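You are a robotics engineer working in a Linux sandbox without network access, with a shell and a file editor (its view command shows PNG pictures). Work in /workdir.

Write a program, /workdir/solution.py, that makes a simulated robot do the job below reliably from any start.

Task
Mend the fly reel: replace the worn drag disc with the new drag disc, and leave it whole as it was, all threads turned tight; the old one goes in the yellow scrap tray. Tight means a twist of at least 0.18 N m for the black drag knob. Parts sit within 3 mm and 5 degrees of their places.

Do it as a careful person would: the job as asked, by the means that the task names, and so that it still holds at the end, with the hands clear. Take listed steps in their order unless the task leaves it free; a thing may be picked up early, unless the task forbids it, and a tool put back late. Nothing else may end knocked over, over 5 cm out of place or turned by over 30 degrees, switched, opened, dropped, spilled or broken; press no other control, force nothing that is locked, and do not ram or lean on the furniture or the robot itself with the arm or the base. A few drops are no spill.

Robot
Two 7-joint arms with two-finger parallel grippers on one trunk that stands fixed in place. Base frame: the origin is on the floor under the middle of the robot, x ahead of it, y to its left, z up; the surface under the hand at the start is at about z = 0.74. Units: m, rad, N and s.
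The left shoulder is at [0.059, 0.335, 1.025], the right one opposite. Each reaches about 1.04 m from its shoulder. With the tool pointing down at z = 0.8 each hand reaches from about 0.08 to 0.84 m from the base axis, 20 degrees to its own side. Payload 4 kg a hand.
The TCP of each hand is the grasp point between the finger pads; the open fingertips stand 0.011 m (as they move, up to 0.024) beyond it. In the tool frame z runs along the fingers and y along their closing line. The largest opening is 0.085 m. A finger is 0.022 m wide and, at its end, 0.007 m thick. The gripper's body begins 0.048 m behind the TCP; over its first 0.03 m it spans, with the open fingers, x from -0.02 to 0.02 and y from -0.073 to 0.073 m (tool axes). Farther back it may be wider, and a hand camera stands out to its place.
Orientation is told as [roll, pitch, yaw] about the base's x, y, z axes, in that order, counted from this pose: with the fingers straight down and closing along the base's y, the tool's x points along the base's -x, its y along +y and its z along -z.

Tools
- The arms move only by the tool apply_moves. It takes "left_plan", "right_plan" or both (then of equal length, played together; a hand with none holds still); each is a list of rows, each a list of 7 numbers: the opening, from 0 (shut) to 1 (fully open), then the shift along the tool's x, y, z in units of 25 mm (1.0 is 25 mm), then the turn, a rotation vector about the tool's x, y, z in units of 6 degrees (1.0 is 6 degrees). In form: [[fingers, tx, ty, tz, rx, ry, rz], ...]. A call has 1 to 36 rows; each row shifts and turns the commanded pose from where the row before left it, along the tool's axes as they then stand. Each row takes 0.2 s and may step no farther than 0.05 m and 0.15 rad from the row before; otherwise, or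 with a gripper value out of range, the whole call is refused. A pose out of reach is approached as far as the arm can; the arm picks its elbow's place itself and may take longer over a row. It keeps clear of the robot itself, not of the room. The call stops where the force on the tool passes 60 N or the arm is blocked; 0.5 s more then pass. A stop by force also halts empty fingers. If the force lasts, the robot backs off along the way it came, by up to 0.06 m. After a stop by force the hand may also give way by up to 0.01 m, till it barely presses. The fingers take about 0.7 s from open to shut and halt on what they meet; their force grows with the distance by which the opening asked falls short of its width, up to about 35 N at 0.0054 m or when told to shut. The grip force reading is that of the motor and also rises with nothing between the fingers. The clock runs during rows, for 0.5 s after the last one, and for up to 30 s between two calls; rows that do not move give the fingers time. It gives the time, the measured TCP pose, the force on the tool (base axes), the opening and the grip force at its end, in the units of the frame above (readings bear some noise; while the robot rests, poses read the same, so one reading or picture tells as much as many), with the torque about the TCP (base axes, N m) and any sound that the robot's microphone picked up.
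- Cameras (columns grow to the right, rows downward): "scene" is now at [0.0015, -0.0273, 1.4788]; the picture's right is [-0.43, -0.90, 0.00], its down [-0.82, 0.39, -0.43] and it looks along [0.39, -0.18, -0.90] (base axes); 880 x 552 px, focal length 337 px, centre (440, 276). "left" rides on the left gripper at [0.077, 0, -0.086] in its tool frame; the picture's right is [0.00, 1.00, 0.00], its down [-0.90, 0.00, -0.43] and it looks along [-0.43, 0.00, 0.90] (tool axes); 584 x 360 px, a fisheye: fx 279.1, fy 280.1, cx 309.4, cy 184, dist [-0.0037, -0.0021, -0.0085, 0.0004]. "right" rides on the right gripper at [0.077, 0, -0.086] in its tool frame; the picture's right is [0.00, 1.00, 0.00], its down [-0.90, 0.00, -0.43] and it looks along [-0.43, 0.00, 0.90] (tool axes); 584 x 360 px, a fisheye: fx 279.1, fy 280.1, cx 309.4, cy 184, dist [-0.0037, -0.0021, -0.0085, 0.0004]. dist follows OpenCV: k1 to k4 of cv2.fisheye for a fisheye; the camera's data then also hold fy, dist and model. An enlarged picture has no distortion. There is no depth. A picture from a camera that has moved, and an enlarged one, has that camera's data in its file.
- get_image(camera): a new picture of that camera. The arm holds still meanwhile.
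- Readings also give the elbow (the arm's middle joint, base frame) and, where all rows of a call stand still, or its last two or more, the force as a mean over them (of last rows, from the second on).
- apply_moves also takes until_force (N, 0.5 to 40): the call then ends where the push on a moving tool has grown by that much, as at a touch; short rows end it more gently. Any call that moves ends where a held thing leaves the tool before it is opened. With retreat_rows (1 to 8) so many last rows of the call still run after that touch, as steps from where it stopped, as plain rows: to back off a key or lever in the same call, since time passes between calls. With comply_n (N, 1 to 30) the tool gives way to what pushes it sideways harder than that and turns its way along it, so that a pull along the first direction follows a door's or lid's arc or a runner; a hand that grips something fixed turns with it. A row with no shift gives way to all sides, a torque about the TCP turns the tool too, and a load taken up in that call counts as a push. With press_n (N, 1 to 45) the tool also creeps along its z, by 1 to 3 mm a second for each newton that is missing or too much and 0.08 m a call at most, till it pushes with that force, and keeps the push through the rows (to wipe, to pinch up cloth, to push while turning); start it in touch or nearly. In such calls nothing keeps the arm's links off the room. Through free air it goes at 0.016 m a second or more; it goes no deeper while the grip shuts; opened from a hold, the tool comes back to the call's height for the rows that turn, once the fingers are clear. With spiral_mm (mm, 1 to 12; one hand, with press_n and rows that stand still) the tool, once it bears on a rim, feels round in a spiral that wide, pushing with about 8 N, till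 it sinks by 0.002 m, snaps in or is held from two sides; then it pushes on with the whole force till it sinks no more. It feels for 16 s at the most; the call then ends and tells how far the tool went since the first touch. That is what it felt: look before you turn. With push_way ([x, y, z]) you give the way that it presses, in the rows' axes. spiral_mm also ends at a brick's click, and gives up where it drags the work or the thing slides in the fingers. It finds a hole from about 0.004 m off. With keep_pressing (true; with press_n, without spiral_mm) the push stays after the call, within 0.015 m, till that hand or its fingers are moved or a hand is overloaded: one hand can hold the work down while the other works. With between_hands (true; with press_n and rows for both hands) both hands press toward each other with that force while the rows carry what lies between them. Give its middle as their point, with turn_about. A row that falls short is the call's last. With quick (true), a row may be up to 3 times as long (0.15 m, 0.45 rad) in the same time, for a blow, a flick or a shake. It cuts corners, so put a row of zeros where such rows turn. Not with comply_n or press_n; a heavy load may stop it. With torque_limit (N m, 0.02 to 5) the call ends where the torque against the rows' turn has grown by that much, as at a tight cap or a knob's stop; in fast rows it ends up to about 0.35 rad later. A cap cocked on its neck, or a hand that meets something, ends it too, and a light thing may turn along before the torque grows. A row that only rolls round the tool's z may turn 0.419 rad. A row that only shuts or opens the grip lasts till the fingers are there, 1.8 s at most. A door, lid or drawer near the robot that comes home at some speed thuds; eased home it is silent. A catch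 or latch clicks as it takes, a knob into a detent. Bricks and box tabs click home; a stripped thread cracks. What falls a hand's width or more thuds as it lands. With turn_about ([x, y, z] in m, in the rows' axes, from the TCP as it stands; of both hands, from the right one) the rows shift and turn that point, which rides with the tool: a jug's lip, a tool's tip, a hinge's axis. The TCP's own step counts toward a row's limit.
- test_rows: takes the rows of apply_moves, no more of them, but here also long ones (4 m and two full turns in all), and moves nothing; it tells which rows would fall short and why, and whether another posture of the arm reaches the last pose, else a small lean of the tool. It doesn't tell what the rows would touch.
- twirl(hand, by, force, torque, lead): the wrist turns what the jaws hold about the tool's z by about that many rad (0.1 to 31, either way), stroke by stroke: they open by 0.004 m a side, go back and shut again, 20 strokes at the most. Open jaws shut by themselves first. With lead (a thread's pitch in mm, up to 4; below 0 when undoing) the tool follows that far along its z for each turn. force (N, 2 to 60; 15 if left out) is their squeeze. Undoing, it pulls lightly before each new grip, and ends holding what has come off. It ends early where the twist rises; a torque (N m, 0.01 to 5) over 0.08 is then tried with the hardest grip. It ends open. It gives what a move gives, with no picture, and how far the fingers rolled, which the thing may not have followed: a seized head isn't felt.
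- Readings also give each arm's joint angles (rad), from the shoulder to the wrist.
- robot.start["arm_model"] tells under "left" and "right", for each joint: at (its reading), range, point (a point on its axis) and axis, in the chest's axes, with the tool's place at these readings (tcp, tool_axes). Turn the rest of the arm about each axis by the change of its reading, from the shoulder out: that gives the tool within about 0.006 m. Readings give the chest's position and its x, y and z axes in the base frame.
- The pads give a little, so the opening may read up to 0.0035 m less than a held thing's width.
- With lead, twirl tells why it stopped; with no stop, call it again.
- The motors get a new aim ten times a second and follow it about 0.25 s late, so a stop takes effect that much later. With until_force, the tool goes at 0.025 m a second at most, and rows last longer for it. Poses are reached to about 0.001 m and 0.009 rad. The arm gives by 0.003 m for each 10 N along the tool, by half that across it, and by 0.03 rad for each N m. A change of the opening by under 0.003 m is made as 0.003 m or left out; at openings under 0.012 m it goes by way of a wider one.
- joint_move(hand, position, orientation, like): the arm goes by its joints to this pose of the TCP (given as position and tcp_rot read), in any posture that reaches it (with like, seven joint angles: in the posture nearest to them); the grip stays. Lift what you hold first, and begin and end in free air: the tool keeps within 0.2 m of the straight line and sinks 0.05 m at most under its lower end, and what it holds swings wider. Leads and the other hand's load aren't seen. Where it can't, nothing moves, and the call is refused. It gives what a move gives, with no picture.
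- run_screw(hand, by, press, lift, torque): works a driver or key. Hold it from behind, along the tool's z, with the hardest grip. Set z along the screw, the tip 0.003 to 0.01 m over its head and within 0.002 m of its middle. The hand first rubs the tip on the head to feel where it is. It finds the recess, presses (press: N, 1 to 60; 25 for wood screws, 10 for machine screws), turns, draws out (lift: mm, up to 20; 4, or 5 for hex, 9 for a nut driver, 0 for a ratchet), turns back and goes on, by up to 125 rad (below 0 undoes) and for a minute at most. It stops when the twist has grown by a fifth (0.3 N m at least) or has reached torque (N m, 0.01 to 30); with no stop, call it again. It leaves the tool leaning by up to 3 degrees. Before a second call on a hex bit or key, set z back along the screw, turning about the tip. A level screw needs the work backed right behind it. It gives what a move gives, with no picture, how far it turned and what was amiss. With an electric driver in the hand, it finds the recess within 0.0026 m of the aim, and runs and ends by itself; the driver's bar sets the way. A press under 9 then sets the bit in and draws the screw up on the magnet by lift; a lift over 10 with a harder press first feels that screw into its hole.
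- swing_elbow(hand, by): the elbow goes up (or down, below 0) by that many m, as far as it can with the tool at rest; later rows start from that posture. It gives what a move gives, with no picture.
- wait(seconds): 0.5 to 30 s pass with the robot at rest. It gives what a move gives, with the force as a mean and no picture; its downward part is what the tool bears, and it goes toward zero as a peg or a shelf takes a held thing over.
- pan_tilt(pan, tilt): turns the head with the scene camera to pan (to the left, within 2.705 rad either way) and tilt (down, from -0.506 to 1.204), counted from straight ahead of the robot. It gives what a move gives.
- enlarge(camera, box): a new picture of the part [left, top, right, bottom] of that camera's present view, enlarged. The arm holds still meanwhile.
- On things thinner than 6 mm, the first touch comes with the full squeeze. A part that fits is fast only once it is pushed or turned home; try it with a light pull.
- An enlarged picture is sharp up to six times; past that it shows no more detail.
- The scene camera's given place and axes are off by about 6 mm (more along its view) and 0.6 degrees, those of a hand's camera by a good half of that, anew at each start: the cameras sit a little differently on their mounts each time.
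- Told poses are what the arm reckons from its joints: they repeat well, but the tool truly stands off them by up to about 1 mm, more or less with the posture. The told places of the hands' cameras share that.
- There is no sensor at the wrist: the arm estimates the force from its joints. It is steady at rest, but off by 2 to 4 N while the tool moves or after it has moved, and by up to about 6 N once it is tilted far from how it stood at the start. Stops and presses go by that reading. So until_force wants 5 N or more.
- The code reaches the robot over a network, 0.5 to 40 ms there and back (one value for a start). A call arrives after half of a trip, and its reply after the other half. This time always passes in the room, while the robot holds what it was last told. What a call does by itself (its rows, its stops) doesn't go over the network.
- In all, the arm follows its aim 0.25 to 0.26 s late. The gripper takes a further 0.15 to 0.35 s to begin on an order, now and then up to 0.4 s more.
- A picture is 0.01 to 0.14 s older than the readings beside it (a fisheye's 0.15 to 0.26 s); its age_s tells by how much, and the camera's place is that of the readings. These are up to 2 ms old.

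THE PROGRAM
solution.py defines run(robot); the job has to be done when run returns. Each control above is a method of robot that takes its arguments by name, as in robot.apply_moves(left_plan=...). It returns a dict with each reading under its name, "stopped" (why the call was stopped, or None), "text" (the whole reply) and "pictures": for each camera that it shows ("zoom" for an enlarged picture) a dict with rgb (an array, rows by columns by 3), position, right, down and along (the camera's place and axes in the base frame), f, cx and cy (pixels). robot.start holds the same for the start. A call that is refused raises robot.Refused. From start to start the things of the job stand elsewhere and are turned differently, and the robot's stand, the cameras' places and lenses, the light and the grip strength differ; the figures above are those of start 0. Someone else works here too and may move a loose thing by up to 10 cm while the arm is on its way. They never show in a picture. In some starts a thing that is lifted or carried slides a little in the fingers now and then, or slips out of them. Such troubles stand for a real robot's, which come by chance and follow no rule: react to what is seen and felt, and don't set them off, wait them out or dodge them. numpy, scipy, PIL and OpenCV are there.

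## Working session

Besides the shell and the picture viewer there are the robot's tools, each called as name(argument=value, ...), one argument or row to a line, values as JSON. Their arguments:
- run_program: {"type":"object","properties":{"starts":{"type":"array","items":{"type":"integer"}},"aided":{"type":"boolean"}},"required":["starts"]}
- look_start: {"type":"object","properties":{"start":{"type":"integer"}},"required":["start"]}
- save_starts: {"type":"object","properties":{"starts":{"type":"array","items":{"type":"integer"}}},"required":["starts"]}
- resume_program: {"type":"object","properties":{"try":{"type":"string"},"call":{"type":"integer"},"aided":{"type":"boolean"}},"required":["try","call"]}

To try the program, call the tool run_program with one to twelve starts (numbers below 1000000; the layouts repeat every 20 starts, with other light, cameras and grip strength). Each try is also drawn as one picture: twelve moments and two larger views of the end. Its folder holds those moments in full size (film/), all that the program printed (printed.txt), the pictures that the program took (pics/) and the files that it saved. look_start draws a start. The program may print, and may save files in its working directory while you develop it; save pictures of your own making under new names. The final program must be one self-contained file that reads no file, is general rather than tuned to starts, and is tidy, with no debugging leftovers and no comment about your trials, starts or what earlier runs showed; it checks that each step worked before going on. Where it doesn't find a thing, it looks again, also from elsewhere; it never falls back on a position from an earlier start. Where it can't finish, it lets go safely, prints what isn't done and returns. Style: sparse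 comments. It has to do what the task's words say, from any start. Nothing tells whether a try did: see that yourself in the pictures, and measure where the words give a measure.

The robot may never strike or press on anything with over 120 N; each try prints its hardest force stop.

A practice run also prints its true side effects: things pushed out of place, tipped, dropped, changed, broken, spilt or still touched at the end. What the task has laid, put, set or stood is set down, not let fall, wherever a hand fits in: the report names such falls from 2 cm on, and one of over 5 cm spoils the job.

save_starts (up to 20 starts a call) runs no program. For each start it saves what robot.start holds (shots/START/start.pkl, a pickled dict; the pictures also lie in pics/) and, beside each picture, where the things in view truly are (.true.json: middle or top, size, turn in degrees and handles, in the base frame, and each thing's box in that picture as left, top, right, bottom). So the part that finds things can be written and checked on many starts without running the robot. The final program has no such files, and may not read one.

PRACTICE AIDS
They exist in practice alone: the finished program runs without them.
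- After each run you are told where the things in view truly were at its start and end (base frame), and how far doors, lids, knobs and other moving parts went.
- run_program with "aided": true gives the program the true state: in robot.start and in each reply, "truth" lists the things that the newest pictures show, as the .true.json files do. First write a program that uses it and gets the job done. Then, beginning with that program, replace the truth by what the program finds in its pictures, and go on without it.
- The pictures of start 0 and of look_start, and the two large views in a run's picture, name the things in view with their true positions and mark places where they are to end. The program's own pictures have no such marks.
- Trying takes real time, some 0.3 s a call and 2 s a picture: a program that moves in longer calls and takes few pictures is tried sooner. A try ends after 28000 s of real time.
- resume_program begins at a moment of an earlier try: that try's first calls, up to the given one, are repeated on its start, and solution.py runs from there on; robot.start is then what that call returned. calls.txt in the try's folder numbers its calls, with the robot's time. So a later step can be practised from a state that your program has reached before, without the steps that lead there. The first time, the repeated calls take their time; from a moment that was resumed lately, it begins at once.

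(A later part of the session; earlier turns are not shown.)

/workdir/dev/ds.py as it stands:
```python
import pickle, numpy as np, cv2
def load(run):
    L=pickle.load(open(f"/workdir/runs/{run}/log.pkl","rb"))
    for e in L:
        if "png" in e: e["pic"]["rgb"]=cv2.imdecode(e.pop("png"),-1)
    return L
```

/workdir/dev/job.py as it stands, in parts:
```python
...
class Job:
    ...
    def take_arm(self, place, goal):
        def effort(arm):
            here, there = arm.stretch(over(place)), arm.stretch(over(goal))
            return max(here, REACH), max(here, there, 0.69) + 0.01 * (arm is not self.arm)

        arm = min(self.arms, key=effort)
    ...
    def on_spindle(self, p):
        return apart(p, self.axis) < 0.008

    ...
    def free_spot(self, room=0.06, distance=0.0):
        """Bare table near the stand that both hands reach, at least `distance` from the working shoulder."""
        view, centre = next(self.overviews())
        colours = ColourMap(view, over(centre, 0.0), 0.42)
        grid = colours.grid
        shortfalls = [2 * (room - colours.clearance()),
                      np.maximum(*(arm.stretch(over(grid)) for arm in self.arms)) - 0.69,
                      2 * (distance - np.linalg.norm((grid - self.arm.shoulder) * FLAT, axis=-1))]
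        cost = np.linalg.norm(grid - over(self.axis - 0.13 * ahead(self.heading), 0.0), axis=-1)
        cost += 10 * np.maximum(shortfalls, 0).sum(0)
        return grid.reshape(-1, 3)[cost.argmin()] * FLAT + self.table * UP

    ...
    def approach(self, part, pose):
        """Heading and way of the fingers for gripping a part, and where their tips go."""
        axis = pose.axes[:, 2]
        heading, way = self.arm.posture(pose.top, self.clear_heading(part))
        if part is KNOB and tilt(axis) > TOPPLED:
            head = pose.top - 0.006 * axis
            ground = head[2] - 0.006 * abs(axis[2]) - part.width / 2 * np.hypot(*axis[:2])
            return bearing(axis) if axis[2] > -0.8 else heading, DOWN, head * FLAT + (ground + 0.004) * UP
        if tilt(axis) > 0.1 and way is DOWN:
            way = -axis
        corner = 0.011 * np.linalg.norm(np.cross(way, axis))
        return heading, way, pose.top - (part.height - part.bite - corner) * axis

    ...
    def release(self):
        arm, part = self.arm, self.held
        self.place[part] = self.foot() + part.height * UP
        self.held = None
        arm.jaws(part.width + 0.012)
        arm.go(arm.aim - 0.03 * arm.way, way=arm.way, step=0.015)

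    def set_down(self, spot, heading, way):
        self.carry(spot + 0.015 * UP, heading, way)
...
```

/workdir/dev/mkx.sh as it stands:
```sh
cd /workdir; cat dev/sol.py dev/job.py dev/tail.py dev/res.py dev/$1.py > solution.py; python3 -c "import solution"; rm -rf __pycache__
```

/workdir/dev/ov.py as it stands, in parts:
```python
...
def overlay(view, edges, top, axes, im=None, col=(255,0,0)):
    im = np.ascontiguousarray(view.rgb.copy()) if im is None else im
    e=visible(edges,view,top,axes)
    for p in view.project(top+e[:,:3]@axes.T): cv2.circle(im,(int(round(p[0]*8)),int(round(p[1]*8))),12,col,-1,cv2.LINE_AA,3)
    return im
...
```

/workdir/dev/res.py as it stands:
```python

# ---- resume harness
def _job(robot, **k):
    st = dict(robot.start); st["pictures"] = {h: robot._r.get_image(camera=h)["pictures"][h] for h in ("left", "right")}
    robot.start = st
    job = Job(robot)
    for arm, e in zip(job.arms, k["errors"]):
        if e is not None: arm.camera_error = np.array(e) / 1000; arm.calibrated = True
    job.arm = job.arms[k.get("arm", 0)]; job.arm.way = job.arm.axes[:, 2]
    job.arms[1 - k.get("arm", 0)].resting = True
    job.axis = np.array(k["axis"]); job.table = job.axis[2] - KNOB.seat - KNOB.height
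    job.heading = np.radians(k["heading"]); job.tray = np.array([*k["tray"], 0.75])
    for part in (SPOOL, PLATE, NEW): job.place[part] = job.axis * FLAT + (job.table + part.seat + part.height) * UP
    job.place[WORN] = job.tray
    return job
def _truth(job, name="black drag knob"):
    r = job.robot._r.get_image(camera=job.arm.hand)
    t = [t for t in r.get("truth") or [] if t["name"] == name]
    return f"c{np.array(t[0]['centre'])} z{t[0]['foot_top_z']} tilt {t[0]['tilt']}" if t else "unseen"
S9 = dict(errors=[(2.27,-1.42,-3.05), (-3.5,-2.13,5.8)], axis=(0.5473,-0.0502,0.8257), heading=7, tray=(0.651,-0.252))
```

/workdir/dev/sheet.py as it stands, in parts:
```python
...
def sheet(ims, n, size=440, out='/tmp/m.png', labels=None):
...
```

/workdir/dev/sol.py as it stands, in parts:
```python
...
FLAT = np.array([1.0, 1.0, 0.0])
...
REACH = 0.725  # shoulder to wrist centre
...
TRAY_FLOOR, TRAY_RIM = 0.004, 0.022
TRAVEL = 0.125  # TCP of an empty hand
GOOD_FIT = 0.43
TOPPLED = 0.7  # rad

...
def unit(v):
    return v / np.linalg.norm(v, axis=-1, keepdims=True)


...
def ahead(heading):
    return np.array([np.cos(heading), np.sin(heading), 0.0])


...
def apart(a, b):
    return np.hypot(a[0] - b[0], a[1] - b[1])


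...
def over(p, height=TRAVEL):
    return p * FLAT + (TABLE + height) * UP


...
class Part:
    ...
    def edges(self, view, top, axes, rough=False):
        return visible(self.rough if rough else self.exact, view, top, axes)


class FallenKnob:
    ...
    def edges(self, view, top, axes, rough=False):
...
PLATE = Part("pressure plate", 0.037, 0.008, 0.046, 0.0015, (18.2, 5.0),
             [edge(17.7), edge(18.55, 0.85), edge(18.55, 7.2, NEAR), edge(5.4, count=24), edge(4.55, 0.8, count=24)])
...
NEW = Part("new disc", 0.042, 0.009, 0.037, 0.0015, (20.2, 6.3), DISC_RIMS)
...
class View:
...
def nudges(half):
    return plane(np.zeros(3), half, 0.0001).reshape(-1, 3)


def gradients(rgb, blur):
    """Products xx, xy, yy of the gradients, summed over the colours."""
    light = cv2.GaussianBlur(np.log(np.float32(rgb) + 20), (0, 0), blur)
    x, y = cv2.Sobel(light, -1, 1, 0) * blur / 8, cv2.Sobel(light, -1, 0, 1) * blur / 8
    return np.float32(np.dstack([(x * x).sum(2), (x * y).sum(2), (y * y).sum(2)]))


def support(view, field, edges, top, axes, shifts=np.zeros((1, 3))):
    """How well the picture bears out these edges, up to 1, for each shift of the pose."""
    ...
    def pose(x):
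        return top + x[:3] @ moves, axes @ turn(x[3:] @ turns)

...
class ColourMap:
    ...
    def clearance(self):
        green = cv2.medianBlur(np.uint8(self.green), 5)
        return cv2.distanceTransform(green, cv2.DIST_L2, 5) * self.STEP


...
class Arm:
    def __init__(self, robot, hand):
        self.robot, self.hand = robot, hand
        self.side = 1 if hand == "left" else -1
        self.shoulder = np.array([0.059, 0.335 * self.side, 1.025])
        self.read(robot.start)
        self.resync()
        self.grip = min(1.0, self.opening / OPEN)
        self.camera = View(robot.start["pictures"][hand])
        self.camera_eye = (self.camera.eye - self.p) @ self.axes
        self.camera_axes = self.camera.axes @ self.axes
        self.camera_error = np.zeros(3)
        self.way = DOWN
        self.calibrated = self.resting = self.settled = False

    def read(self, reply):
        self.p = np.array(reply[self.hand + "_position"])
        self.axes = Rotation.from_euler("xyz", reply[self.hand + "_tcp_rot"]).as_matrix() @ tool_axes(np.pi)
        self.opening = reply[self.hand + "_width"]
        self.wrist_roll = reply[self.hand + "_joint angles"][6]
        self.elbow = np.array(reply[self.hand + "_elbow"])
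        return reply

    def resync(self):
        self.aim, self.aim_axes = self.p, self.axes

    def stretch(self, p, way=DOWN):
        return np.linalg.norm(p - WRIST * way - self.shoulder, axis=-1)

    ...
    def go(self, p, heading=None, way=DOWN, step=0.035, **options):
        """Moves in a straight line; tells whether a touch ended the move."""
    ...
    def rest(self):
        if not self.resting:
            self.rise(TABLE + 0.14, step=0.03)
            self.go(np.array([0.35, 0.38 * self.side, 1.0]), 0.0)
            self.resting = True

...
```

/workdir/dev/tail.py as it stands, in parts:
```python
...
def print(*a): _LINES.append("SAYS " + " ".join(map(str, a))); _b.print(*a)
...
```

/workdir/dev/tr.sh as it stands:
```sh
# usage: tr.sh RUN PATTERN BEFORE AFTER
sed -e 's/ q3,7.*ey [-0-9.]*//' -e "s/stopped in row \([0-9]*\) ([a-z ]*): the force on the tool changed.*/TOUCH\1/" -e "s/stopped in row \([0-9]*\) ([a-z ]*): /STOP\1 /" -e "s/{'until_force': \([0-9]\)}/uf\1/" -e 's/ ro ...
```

```bash
cd /workdir && ls shots | tr '\n' ' '; python3 - <<'EOF'
import glob,json,numpy as np
for d in sorted(glob.glob('shots/*'),key=lambda s:int(s.split('/')[1].replace('start',''))):
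    seen={}
    for f in glob.glob(d+'/**/*.true.json',recursive=True):
        J=json.load(open(f)); J=J if isinstance(J,list) else J.get('things',J)
        for t in J:
            if isinstance(t,dict): seen[t['name']]=t
    out=[]
    for n,t in seen.items():
        if any(k in n for k in('drag','reel','tray','spool','plate')): continue
        c=t.get('centre') or t.get('top'); out.append(f"{n}({c[0]:.2f},{c[1]:.2f},top {t.get('foot_top_z',[0,c[2]])[1]:.2f})")
    print(d[6:],*out)
EOF
```

```text
0 1 2 3 4 5 6 7 8 9 0 orange club t-shirt(0.69,-0.49,top 0.78) shirt basket(0.69,-0.49,top 0.81)
1 orange club t-shirt(0.74,-0.44,top 0.78) shirt basket(0.74,-0.44,top 0.81)
2 orange club t-shirt(0.79,-0.39,top 0.78)
3 orange club t-shirt(0.74,-0.44,top 0.78) shirt basket(0.74,-0.44,top 0.81)
4
5 orange club t-shirt(0.69,-0.44,top 0.78) shirt basket(0.69,-0.44,top 0.81)
6
7
8
9 orange club t-shirt(0.69,-0.54,top 0.78) shirt basket(0.69,-0.54,top 0.81)
```

```bash
cd /workdir && python3 - <<'EOF'
def edit(path, pairs):
    s=open(path).read()
    for a,b in pairs:
        assert s.count(a)==1,(s.count(a),a)
        s=s.replace(a,b)
    open(path,'w').write(s)
edit('dev/sol.py',[
('''        self.shoulder = np.array([0.059, 0.335 * self.side, 1.025])
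''','''        self.shoulder = np.array([0.059, 0.335 * self.side, 1.025])
        self.home = np.array([0.33, 0.43 * self.side, 1.0])
'''),
("self.go(np.array([0.35, 0.38 * self.side, 1.0]), 0.0)","self.go(self.home, 0.0)"),
("    return np.hypot(a[0] - b[0], a[1] - b[1])","    return np.linalg.norm((a - b) * FLAT, axis=-1)"),
("TRAVEL = 0.125  # TCP of an empty hand\n","TRAVEL = 0.125  # TCP of an empty hand\nHAND_GAP = 0.27  # kept from the resting hand\n"),
])
edit('dev/job.py',[
('''            return max(here, REACH), max(here, there, 0.69) + 0.01 * (arm is not self.arm)
''','''            crowded = any(apart(place, other.home) < HAND_GAP for other in self.arms if other is not arm)
            return crowded, max(here, REACH), max(here, there, 0.69) + 0.01 * (arm is not self.arm)
'''),
('''        shortfalls = [2 * (room - colours.clearance()),
                      np.maximum(*(arm.stretch(over(grid)) for arm in self.arms)) - 0.69,
                      2 * (distance - np.linalg.norm((grid - self.arm.shoulder) * FLAT, axis=-1))]
        cost = np.linalg.norm(grid - over(self.axis - 0.13 * ahead(self.heading), 0.0), axis=-1)
        cost += 10 * np.maximum(shortfalls, 0).sum(0)
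''','''        shortfalls = [room - colours.clearance(), distance - apart(grid, self.arm.shoulder),
                      *((arm.stretch(over(grid)) - 0.69) / 2 for arm in self.arms),
                      *(2 * (HAND_GAP - apart(grid, arm.home)) for arm in self.arms)]
        cost = apart(grid, self.axis - 0.13 * ahead(self.heading)) + 20 * np.maximum(shortfalls, 0).sum(0)
'''),
("            ground = head[2] - 0.006 * abs(axis[2]) - part.width / 2 * np.hypot(*axis[:2])\n",
 "            ground = max(head[2] - 0.006 * abs(axis[2]) - part.width / 2 * np.hypot(*axis[:2]), self.table)\n"),
('''        arm.go(arm.aim - 0.03 * arm.way, way=arm.way, step=0.015)
''','''        arm.go(arm.aim - 0.03 * arm.way, way=arm.way, step=0.015)
        arm.resync()
'''),
])
EOF
cat > dev/x2.py <<'EOF'
_rng = np.random.default_rng()
def _shift(job, why):
    d = _rng.uniform(0.03, 0.095) * ahead(_rng.uniform(0, 6.28)); print("CHAOS", why, d)
    for part, p in job.place.items():
        if job.on_spindle(p): job.place[part] = p + d
    job.axis = job.axis + d
_bring = Job.bring; _seen = set()
def bring(self, part, deliver, done, goal=None):
    key = (part.name, done.__name__)
    if key not in _seen and key in [("drag knob", "parked"), ("pressure plate", "parked"), ("new disc", "seated"), ("spool", "seated")]: _shift(self, key)
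    if key not in _seen and key == ("worn disc", "scrapped"):
        d = _rng.uniform(0.05, 0.095) * ahead(_rng.uniform(0, 6.28)); self.tray = self.tray + d; self.place[NEW] = self.place[NEW] - d; print("CHAOS tray, new", d)
    _seen.add(key)
    return _bring(self, part, deliver, done, goal)
Job.bring = bring
_tw = Job.twirl; _n = [0]
def twirl(self, pose, direction, **o):
    _n[0] += 1
    if _n[0] in (2, 6):
        a = self.axis; _shift(self, "twirl"); pose = pose._replace(top=pose.top + self.axis - a)
    return _tw(self, pose, direction, **o)
Job.twirl = twirl
EOF
sh dev/mkx.sh x2
```

```text
(no output)
```

run_program(
  starts=[40,42,44,47],
  aided=true,
)

```text
start 40: the program ran to its end; ended at 905 s after 402 calls; force stops 0; side effects: none; picture: runs/025_start40/film.png
truly, at the start (base frame, m): fly reel frame middle [0.538, 0.026, 0.774], turned -118.0 degrees; new drag disc middle [0.575, 0.19, 0.761], turned -90.0 degrees; gold reel spool middle [0.526, 0.032, 0.794], turned -118.0 degrees; black drag knob middle [0.526, 0.032, 0.814], turned -118.0 degrees; worn tray top [0.629, -0.199, 0.744], turned -70.0 degrees; yellow scrap tray middle [0.629, -0.199, 0.751], turned -70.0 degrees; reel parts board middle [0.61, 0.245, 0.751], turned -90.0 degrees; fly reel leaflet middle [0.86, -0.018, 0.873], turned -90.0 degrees; orange club t-shirt middle [0.689, -0.486, 0.779], its own corners (two of the hem, then the upper outer ends) [[0.593, -0.501, 0.746], [0.682, -0.519, 0.746], [0.762, -0.549, 0.745], [0.653, -0.404, 0.745]], the middle of its top edge [0.788, -0.449, 0.755], 21% lying open
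truly, at the end (base frame, m): fly reel frame middle [0.538, 0.025, 0.774], turned -118.0 degrees; new drag disc middle [0.526, 0.032, 0.781], turned -91.0 degrees; brass pressure plate middle [0.526, 0.032, 0.79], turned -118.0 degrees; gold reel spool middle [0.526, 0.032, 0.794], turned -118.0 degrees; black drag knob middle [0.525, 0.032, 0.814], turned 60.0 degrees; worn drag disc middle [0.623, -0.201, 0.748], turned -77.0 degrees; worn tray top [0.629, -0.199, 0.744], turned -70.0 degrees; reel parts board middle [0.61, 0.245, 0.751], turned -90.0 degrees; orange club t-shirt middle [0.689, -0.486, 0.779], its own corners (two of the hem, then the upper outer ends) [[0.593, -0.501, 0.746], [0.682, -0.519, 0.746], [0.762, -0.549, 0.745], [0.653, -0.404, 0.745]], the middle of its top edge [0.788, -0.449, 0.755], 21% lying open; shirt basket middle [0.69, -0.49, 0.772], turned -90.0 degrees
CHAOS ('drag knob', 'parked') [0.0056 0.0325 0.    ]
CHAOS twirl [0.0344 0.0775 0.    ]
CHAOS ('pressure plate', 'parked') [-0.0714 -0.0234  0.    ]
Trying again: the fingers missed the pressure plate
CHAOS tray, new [0.0837 0.0139 0.    ]
Trying again: the scrap tray stands elsewhere
CHAOS ('new disc', 'seated') [-0.0808  0.0178  0.    ]
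Trying again: the reel frame was not seen in its place
CHAOS ('spool', 'seated') [-0.0151 -0.0815  0.    ]
Trying again: the pressure plate was not seen in its place
CHAOS twirl [0.0049 0.0719 0.    ]
The reel has its new drag disc and the knob is tight.

start 42: the program ran to its end; ended at 914 s after 411 calls; force stops 0; side effects: none; picture: runs/025_start42/film.png
truly, at the start (base frame, m): fly reel frame middle [0.672, 0.136, 0.774], turned -96.0 degrees; new drag disc middle [0.675, 0.29, 0.761], turned -90.0 degrees; gold reel spool middle [0.658, 0.138, 0.794], turned -96.0 degrees; black drag knob middle [0.658, 0.138, 0.814], turned -96.0 degrees; worn tray top [0.745, -0.088, 0.744], turned -121.0 degrees; reel parts board middle [0.71, 0.345, 0.751], turned -90.0 degrees
truly, at the end (base frame, m): fly reel frame middle [0.672, 0.136, 0.774], turned -96.0 degrees; new drag disc middle [0.659, 0.137, 0.781], turned -89.0 degrees; brass pressure plate middle [0.659, 0.137, 0.79], turned -96.0 degrees; gold reel spool middle [0.659, 0.137, 0.794], turned -97.0 degrees; black drag knob middle [0.658, 0.138, 0.814], turned -121.0 degrees; worn drag disc middle [0.737, -0.091, 0.748], turned -71.0 degrees; worn tray top [0.745, -0.088, 0.744], turned -121.0 degrees
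CHAOS ('drag knob', 'parked') [-0.0442  0.0038  0.    ]
CHAOS twirl [-0.0699 -0.0259  0.    ]
CHAOS ('pressure plate', 'parked') [-0.0368 -0.0431  0.    ]
CHAOS tray, new [0.0698 0.0006 0.    ]
Trying again: the scrap tray stands elsewhere
CHAOS ('new disc', 'seated') [0.0412 0.0247 0.    ]
Trying again: the reel frame was not seen in its place
CHAOS ('spool', 'seated') [-0.0874 -0.0133  0.    ]
Trying again: the pressure plate was not seen in its place
CHAOS twirl [-0.0324  0.0057  0.    ]
The reel has its new drag disc and the knob is tight.

start 44: the program ran to its end; ended at 959 s after 515 calls; force stops 0; side effects: none; picture: runs/025_start44/film.png
truly, at the start (base frame, m): fly reel frame middle [0.681, -0.021, 0.774], turned -80.0 degrees; new drag disc middle [0.675, 0.14, 0.761], turned -90.0 degrees; gold reel spool middle [0.667, -0.023, 0.794], turned -80.0 degrees; black drag knob middle [0.667, -0.023, 0.814], turned -80.0 degrees; worn tray top [0.743, -0.197, 0.744], turned -91.0 degrees; reel parts board middle [0.71, 0.195, 0.751], turned -90.0 degrees; yellow scrap tray middle [0.743, -0.197, 0.751], turned -91.0 degrees
truly, at the end (base frame, m): fly reel frame middle [0.681, -0.021, 0.774], turned -80.0 degrees; brass pressure plate middle [0.668, -0.023, 0.79], turned -79.0 degrees; gold reel spool middle [0.668, -0.023, 0.794], turned -80.0 degrees; black drag knob middle [0.667, -0.023, 0.817], turned 79.0 degrees; worn drag disc middle [0.735, -0.196, 0.748], turned -79.0 degrees; worn tray top [0.743, -0.197, 0.744], turned -91.0 degrees
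CHAOS ('drag knob', 'parked') [-0.0136 -0.0582  0.    ]
CHAOS twirl [0.0504 0.0227 0.    ]
Trying again: the right arm fell short
CHAOS ('pressure plate', 'parked') [-0.0592  0.0114  0.    ]
CHAOS tray, new [-0.0867  0.0063  0.    ]
Trying again: the scrap tray stands elsewhere
CHAOS ('new disc', 'seated') [0.0893 0.0275 0.    ]
Trying again: the reel frame was not seen in its place
CHAOS ('spool', 'seated') [-0.0416  0.0074  0.    ]
Trying again: the pressure plate was not seen in its place
CHAOS twirl [-0.0249  0.0512  0.    ]
Trying again: the fingers missed the drag knob
Trying again: the fingers missed the drag knob
Trying again: the fingers missed the drag knob
Trying again: the fingers missed the drag knob
Trying again: the fingers missed the drag knob
Trying again: the fingers missed the drag knob
Trying again: the fingers missed the drag knob
Trying again: the fingers missed the drag knob
Trying again: the fingers missed the drag knob
Trying again: the fingers missed the drag knob
Trying again: the fingers missed the drag knob
Trying again: the fingers missed the drag knob
Trying again: the fingers missed the drag knob
Stopped, as the drag knob could not be brought to its place. Not done: screw the drag knob tight

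start 47: the program ran to its end; ended at 969 s after 432 calls; force stops 0; side effects: none; picture: runs/025_start47/film.png
truly, at the start (base frame, m): fly reel frame middle [0.679, 0.033, 0.774], turned -94.0 degrees; new drag disc middle [0.643, 0.185, 0.761], turned -86.0 degrees; gold reel spool middle [0.665, 0.034, 0.794], turned -94.0 degrees; black drag knob middle [0.665, 0.034, 0.814], turned -94.0 degrees; worn tray top [0.668, -0.178, 0.744], turned -90.0 degrees; reel parts board middle [0.674, 0.242, 0.751], turned -86.0 degrees; yellow scrap tray middle [0.668, -0.178, 0.751], turned -90.0 degrees; orange club t-shirt middle [0.739, -0.486, 0.779], its own corners (two of the hem, then the upper outer ends) [[0.642, -0.502, 0.746], [0.731, -0.519, 0.746], [0.812, -0.55, 0.745], [0.703, -0.405, 0.745]], the middle of its top edge [0.838, -0.449, 0.755], 21% lying open; shirt basket middle [0.74, -0.49, 0.772], turned -90.0 degrees
truly, at the end (base frame, m): fly reel frame middle [0.679, 0.033, 0.774], turned -94.0 degrees; new drag disc middle [0.665, 0.034, 0.781], turned -85.0 degrees; brass pressure plate middle [0.665, 0.034, 0.79], turned -58.0 degrees; gold reel spool middle [0.665, 0.034, 0.794], turned -94.0 degrees; black drag knob middle [0.665, 0.034, 0.814], turned 109.0 degrees; worn drag disc middle [0.661, -0.18, 0.748], turned -75.0 degrees; worn tray top [0.668, -0.178, 0.744], turned -90.0 degrees
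CHAOS ('drag knob', 'parked') [-0.0653 -0.0413  0.    ]
CHAOS twirl [ 0.0002 -0.0723  0.    ]
CHAOS ('pressure plate', 'parked') [-0.0353  0.0157  0.    ]
CHAOS tray, new [-0.0434 -0.0683  0.    ]
Trying again: the scrap tray stands elsewhere
CHAOS ('new disc', 'seated') [-0.0292 -0.0236  0.    ]
Trying again: the reel frame was not seen in its place
Trying again: the fingers missed the pressure plate
CHAOS ('spool', 'seated') [ 0.0256 -0.0371  0.    ]
Trying again: the pressure plate was not seen in its place
CHAOS twirl [ 0.0182 -0.038   0.    ]
Trying again: a finger met the drag knob
The reel has its new drag disc and the knob is tight.
```

```bash
cd /workdir; W=175 M=1 sh dev/tr.sh 025_start44 "CHAOS twirl \[-0.0249" 4 42
```

```text
651.8 tighten>twirl>twirl>lower r uf8 p[ 0.668 -0.0239 0.8445] w0.0447 F[0.9, -1.4, 0.9] 
713.5 tighten>twirl>twirl>twirl twirl r  p[ 0.6669 -0.0237 0.8439] w0.0441 F[0.3, -0.9, 0.1] {'fingers rolled': 13.003, 'strokes': 6}
714.8 tighten>locate>hover r p[ 0.6423 -0.0278 0.9016] w0.0441 F[0.9, -1.8, 1.4] 
@94 fit drag knob n1 score 0.72 top [ 0.6677 -0.0235 0.8299] d [-0.1 -0. -1.8] tilt 0.0 spin -173 err [ 0.7 -0.5 0.9] tilt 0
SAYS CHAOS twirl [-0.0249 0.0512 0. ]
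717.2 tighten>twirl>twirl>jaws r p[ 0.6426 -0.0276 0.9014] w0.0441 F[0.7, -1.6, 1.7] 
718.1 tighten>twirl>twirl r p[0.6429 0.0271 0.862 ] w0.0441 F[-1.6, -1.5, 0.6] 
719.5 tighten>twirl>twirl>lower r uf8 p[0.6424 0.0274 0.8428] w0.0441 F[0.3, -3.0, 0.2] 
722.1 tighten>twirl>twirl>twirl twirl r  p[0.6424 0.0274 0.8429] w0.0 F[0.3, -2.9, 0.2] the jaws are shut, and hold nothing {'fingers rolled': 0.0, 'strokes': 0}
723.2 tighten>locate>take_arm>rest>rise r p[0.6428 0.0283 0.8806] w0.0 F[-1.1, -0.7, 2.1] 
727.3 tighten>locate>take_arm>rest r p[ 0.3299 -0.429 1.0019] w0.0 F[0.0, -1.4, 1.6] 
730.8 tighten>locate>hover l p[0.6182 0.0234 0.8997] w0.0544 F[1.1, -0.9, 1.0] 
@95 fit drag knob n1 score 0.11 top [0.6424 0.044 0.8121] d [ -0.4 16.2 -17.8] tilt 0.0 spin 153 err [-24.6 67. -16.9] tilt 0
 fit drag knob n7 score 0.11 top [0.6424 0.044 0.8121] d [ -0.4 16.2 -17.8] tilt 0.0 spin 153 err [-24.6 67. -16.9] tilt 0
 fit fallen knob n49 score 0.26 top [0.6515 0.0515 0.8338] d [ 8.8 23.7 27.9] tilt 81.2 spin 7 err [-15.5 74.5 4.8] tilt 0
@96@97 fit drag knob n1 score 0.48 top [ 0.7255 -0.1481 0.8024] d [ 1.7 -9.9 -9.7] tilt 0.0 spin 117 err [ 58.5 -125.1 -26.6] tilt 0
740.0 tighten>locate>take_arm>rest l p[0.331 0.4304 0.9983] w0.054 F[1.1, -1.4, -1.4] 
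743.7 tighten>locate>hover r p[ 0.7133 -0.1264 0.8713] w0.0 F[-0.2, -0.3, 1.2] 
@98 fit drag knob n1 score 0.15 top [ 0.717 -0.1626 0.8038] d [ -8.4 -14.5 1.4] tilt 0.0 spin 99 err [ 50. -139.6 -25.2] tilt 0
 fit drag knob n7 score 0.19 top [ 0.715 -0.1617 0.7979] d [-10.5 -13.6 -4.5] tilt 23.2 spin 97 err [ 48. -138.7 -31.1] tilt 0
 fit fallen knob n49 score 0.20 top [ 0.7296 -0.1623 0.8322] d [ 4.1 -14.2 53.8] tilt 55.8 spin -4 err [ 62.6 -139.3 3.2] tilt 0
@99@100 fit drag knob n1 score 0.42 top [ 0.7392 -0.1961 0.7987] d [ -1.3 0. -13.4] tilt 10.0 spin 29 err [ 72.2 -173.1 -30.3] tilt 0
 fit drag knob n7 score 0.44 top [ 0.7391 -0.196 0.7995] d [ -1.3 0.1 -12.6] tilt 20.0 spin -115 err [ 72.1 -173. -29.5] tilt 0
752.8 tighten>locate>hover r p[ 0.7145 -0.1993 0.8689] w0.0 F[-0.2, 0.0, 0.1] 
@101 fit drag knob n1 score 0.41 top [ 0.7483 -0.195 0.7967] d [ 9.1 1. -2.8] tilt 0.0 spin 56 err [ 81.3 -172. -32.3] tilt 0
 fit drag knob n7 score 0.41 top [ 0.7483 -0.195 0.7967] d [ 9.1 1. -2.8] tilt 0.0 spin 56 err [ 81.3 -172. -32.3] tilt 0
 fit fallen knob n49 score 0.49 top [ 0.7508 -0.1947 0.7809] d [11.7 1.4 5.4] tilt 179.9 spin 180 err [ 83.8 -171.7 -48.1] tilt 0
757.8 tighten>follow_stand>find_stand>find_rectangle>stand_back>rest>rise r p[ 0.7147 -0.2005 0.8793] w0.0 F[-0.1, -1.8, 2.0] 
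761.3 tighten>follow_stand>find_stand>find_rectangle>stand_back>rest r p[ 0.3307 -0.4301 1.0005] w0.0 F[-1.5, -1.8, 0.6] 
762.3 tighten>follow_stand>find_stand>find_rectangle>overviews pan_tilt r {'pan': 0.0, 'tilt': 0.9} p[ 0.3311 -0.4299 1.0003] w0.0 F[-1.5, -1.8, 0.5] 
@102@103766.4 tighten>locate>hover r p[ 0.7265 -0.1984 0.8637] w0.0 F[0.6, -2.7, -0.2] 
@104 fit drag knob n1 score 0.42 top [ 0.7463 -0.1954 0.7873] d [-4.5 -0.7 6.4] tilt 7.2 spin -154 err [ 79.3 -172.4 -41.7] tilt 0
 fit drag knob n7 score 0.00 top [ 0.7447 -0.1955 0.7742] d [-6.1 -0.8 -6.7] tilt 29.5 spin 177 err [ 77.7 -172.5 -54.8] tilt 0
 fit fallen knob n49 score 0.57 top [ 0.7575 -0.1968 0.8029] d [ 6.7 -2.2 46. ] tilt 52.2 spin 7 err [ 90.5 -173.8 -26.1] tilt 0
771.7 tighten>pick>jaws r p[ 0.7269 -0.1985 0.864 ] w0.0447 F[0.5, -2.0, 0.3] 
773.2 tighten>pick r p[ 0.7531 -0.1945 0.8458] w0.0447 F[-2.7, -1.8, 2.1] 
775.3 tighten>pick>lower r uf8 p[ 0.7532 -0.1951 0.8117] w0.0447 F[-1.5, -1.7, 0.6] 
777.1 tighten>pick>jaws r p[ 0.7533 -0.1951 0.8119] w0.0 F[-1.3, -1.7, 0.6] 
778.6 tighten>pick>jaws r p[ 0.7533 -0.1951 0.8118] w0.0451 F[-1.4, -1.7, 0.5] 
SAYS Trying again: the fingers missed the drag knob
781.0 tighten>recover>rise r p[ 0.7536 -0.1957 0.8644] w0.0451 F[-0.8, -0.6, 1.0] 
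782.3 tighten>locate>hover r p[ 0.7325 -0.1934 0.8737] w0.0451 F[0.2, -0.7, 1.2] 
@105 fit drag knob n1 score 0.42 top [ 0.7525 -0.199 0.7989] d [-5. -2.2 -4. ] tilt 0.0 spin 105 err [ 85.5 -176. -30.1] tilt 0
 fit drag knob n7 score 0.42 top [ 0.7525 -0.199 0.7989] d [-5. -2.2 -4. ] tilt 0.0 spin 105 err [ 85.5 -176. -30.1] tilt 0
 fit fallen knob n49 score 0.46 top [ 0.7543 -0.1991 0.7946] d [-3.3 -2.2 15.7] tilt 179.9 spin 180 err [ 87.3 -176.1 -34.4] tilt 0
787.2 tighten>pick>jaws r p[ 0.7326 -0.1935 0.8733] w0.0451 F[0.1, -0.8, 1.0] 
788.1 tighten>pick r p[ 0.7537 -0.199 0.8567] w0.0451 F[0.5, -0.5, 1.6] 
```

```bash
cd /workdir && W=200 M=1 sh dev/tr.sh 025_start44 "fell short" 8 3; echo ------; W=175 M=1 sh dev/tr.sh 025_start40 "missed the pressure" 14 3; echo -----; W=175 M=1 sh dev/tr.sh 025_start47 "missed the pressure" 8 4
```

```text
100.6 unscrew>twirl>twirl r p[ 0.6676 -0.0236 0.8586] w0.0451 F[-0.7, 0.1, 2.2] 
102.0 unscrew>twirl>twirl>lower r uf8 p[ 0.6679 -0.0232 0.8386] w0.0451 F[-0.2, -0.4, 1.6] 
176.2 unscrew>twirl>twirl>twirl twirl r  p[ 0.6675 -0.024 0.8409] w0.0441 F[-0.3, 0.4, 2.4] {'fingers rolled': -13.003, 'strokes': 6}
177.5 locate>hover r p[ 0.6425 -0.028 0.8968] w0.0441 F[0.2, -0.5, 2.2] 
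@25 fit drag knob n1 score 0.68 top [ 0.6678 -0.0235 0.828 ] d [-0. 0. 1.7] tilt 0.0 spin 53 err [ 0.8 -0.5 -0. ] tilt 0
SAYS CHAOS twirl [0.0504 0.0227 0. ]
179.9 unscrew>twirl>twirl>jaws r p[ 0.643 -0.028 0.8964] w0.0441 F[0.1, -1.9, 1.7] 
181.7 unscrew>twirl>twirl r p[ 0.7031 -0.0061 0.8661] w0.0441 F[-2.0, 0.2, 1.1] {'right hand out of reach, approached as far as the arm can': 'row 3 (row 3: joint 4 at its end (1 is at the shoulder); 
SAYS Trying again: the right arm fell short
184.2 locate>hover r p[ 0.6901 -0.0159 0.8953] w0.0441 F[-0.7, -2.0, 0.0] 
@26 fit drag knob n1 score 0.11 top [0.7309 0.008 0.8273] d [12.6 8.7 -0.6] tilt 0.0 spin 155 err [63.9 31. -0.7] tilt 0
 fit drag knob n7 score 0.18 top [ 0.7097 -0.0086 0.8151] d [ -8.5 -7.9 -12.9] tilt 24.1 spin 42 err [ 42.7 14.4 -12.9] tilt 0
------
 fit pressure plate n7 score 0.38 top [0.5662 0.1656 0.7875] d [-1.3 -1.4 1. ] tilt 0.0 spin 0 err [ 40.2 133.6 -6.5] tilt 0
@43 fit pressure plate n1 score 0.63 top [0.5253 0.0304 0.7953] d [ 0.8 0.4 -2.2] tilt 0.0 spin 0 err [-0.7 -1.6 1.3] tilt 0
370.0 locate>hover l p[0.5117 0.0087 0.8652] w0.072 F[0.2, 0.9, 1.8] 
@44 fit pressure plate n1 score 0.64 top [0.5249 0.0308 0.7955] d [-0.4 0.4 0.2] tilt 0.0 spin 0 err [-1.1 -1.2 1.5] tilt 0
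372.2 follow_stand>find_stand>find_rectangle>stand_back>rest>rise l p[0.5121 0.0094 0.8806] w0.072 F[2.0, -0.5, -0.5] 
375.5 follow_stand>find_stand>find_rectangle>stand_back>rest l p[0.3303 0.4302 1.0015] w0.072 F[2.2, -0.4, 1.1] 
376.5 follow_stand>find_stand>find_rectangle>overviews pan_tilt r {'pan': 0.0, 'tilt': 0.9} p[ 0.3301 -0.4302 1.0007] w0.0853 F[-1.1, 0.4, 0.6] 
@45@46381.0 locate>hover l p[0.5018 0.0427 0.8649] w0.072 F[1.3, 0.0, 0.8] 
@47 fit pressure plate n1 score 0.55 top [0.527 0.0297 0.8007] d [ 2.1 -1.1 5.2] tilt 0.0 spin 0 err [ 1. -2.3 6.7] tilt 0
384.5 pick>jaws l p[0.5016 0.0427 0.8648] w0.0531 F[1.2, 0.0, 0.7] 
385.4 pick l p[0.5259 0.0295 0.8344] w0.0531 F[-0.4, 0.6, 2.4] 
386.7 pick>lower l uf8 p[0.526 0.0294 0.8165] w0.0531 F[0.0, 0.7, 2.0] 
388.7 pick>jaws l p[0.5279 0.0303 0.8186] w0.008 F[4.1, 1.1, 1.6] 
390.0 pick>jaws l p[0.5264 0.0289 0.817 ] w0.0527 F[0.5, -0.5, 1.0] 
SAYS Trying again: the fingers missed the pressure plate
392.3 recover>rise l p[0.5264 0.0296 0.8653] w0.0527 F[2.3, 0.9, -0.1] 
393.0 locate>hover l p[0.5042 0.0409 0.8706] w0.0527 F[3.9, -0.8, -0.4] 
@48 fit pressure plate n1 score 0.59 top [0.525 0.0304 0.7956] d [-2. 0.8 -5.1] tilt 0.0 spin 0 err [-0. -1.6 1.6] tilt 0
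-----
@79 fit new disc n1 score 0.59 top [0.6655 0.0335 0.7869] d [-0.3 -0. 0.4] tilt 0.0 spin 0 err [ 0.5 -0.5 0.9] tilt 0
574.6 locate>hover l p[ 0.519 -0.0316 0.8656] w0.0542 F[-0.4, 1.0, -0.9] 
@80 fit pressure plate n1 score 0.66 top [ 0.5445 -0.0337 0.7479] d [-0.3 0.1 -0.5] tilt 0.0 spin 0 err [-0.5 0.3 -0.1] tilt 0
576.8 pick>jaws l p[ 0.5194 -0.0316 0.8654] w0.0542 F[-0.5, 1.1, -1.0] 
577.9 pick l p[ 0.545 -0.0337 0.7825] w0.0542 F[-0.5, -0.1, 0.9] 
579.3 pick>lower l uf8 p[ 0.5442 -0.0334 0.7643] w0.0542 F[-0.6, 1.7, 0.8] 
581.0 pick>jaws l p[ 0.5442 -0.0334 0.7644] w0.0 F[-0.1, 1.6, 0.5] 
582.6 pick>jaws l p[ 0.5442 -0.0334 0.7644] w0.0533 F[-0.3, 1.5, 0.6] 
SAYS Trying again: the fingers missed the pressure plate
585.5 recover>rise l p[ 0.5444 -0.0335 0.8655] w0.0533 F[-1.2, -0.7, -2.3] 
586.3 locate>hover l p[ 0.5193 -0.0316 0.8654] w0.0533 F[0.3, 0.4, -0.6] 
@81 fit pressure plate n1 score 0.05 top [ 0.5292 -0.0265 0.747 ] d [-15.3 7.3 -0.9] tilt 0.0 spin 0 err [41.2 -1.5 -1. ] tilt 0
 fit pressure plate n7 score 0.05 top [ 0.5292 -0.0265 0.747 ] d [-15.3 7.3 -0.9] tilt 0.0 spin 0 err [41.2 -1.5 -1. ] tilt 0
```

```bash
cd /workdir && cat > dev/t14.py <<'EOF'
import sys; sys.path.insert(0,'dev')
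from ds import *; from ov import *; from sheet import sheet
import sol
np.set_printoptions(precision=4, suppress=True, linewidth=200)
L=load('025_start40'); ims=[]
for i in (47,48):
    e=L[i]; f=e['fits'][0]; v=View(e['pic']); v.eye=f['eye']
    ppm=v.lens['f']/(1000*(f['guess']-v.eye)@v.axes[2]); print(ppm, v.rgb.shape)
    coarse,fine=(gradients(v.rgb,max(1,mm*ppm)) for mm in (0.35,0.16))
    ray=unit(f['top']-v.eye)
    for d in np.arange(-0.006,0.0121,0.002):
        top=f['top']+d*ray; ed=PLATE.edges(v,top,np.eye(3)); sh=nudges(0.0015)
        print(i,round(top[2],4),[round(float(support(v,F,ed,top,np.eye(3),sh).max()),3) for F in (coarse,fine)])
    ims.append(overlay(v,PLATE.exact,f['top'],np.eye(3)))
sheet(ims,2,size=700)
EOF
python3 dev/t14.py; for r in runs/025*; do grep -h "fit pressure plate n1" $r/trace.txt | awk '{print $6}' | tr '\n' ' '; echo; done
```

```text
7.761624415201228 (584, 584, 3)
47 0.8065 [0.519, 0.388]
47 0.8045 [0.569, 0.419]
47 0.8026 [0.624, 0.484]
47 0.8007 [0.64, 0.547]
47 0.7988 [0.626, 0.499]
47 0.7969 [0.609, 0.555]
47 0.7949 [0.594, 0.581]
47 0.793 [0.578, 0.483]
47 0.7911 [0.525, 0.449]
47 0.7892 [0.462, 0.384]
7.699653885338825 (584, 584, 3)
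48 0.8013 [0.619, 0.5]
48 0.7994 [0.631, 0.513]
48 0.7975 [0.624, 0.574]
48 0.7956 [0.615, 0.593]
48 0.7937 [0.596, 0.537]
48 0.7917 [0.547, 0.455]
48 0.7898 [0.485, 0.412]
48 0.7879 [0.438, 0.342]
48 0.786 [0.393, 0.318]
48 0.7841 [0.356, 0.281]
0.05 0.38 0.63 0.64 0.55 0.59 0.63 0.63 0.54 0.08 0.58 
0.08 0.61 0.62 0.60 0.71 0.71 0.57 0.07 0.58 
0.06 0.71 0.60 0.59 0.76 0.76 0.56 0.09 0.56 
0.08 0.42 0.68 0.60 0.57 0.65 0.66 0.05 0.71 0.63 0.57 0.10 0.58 
```

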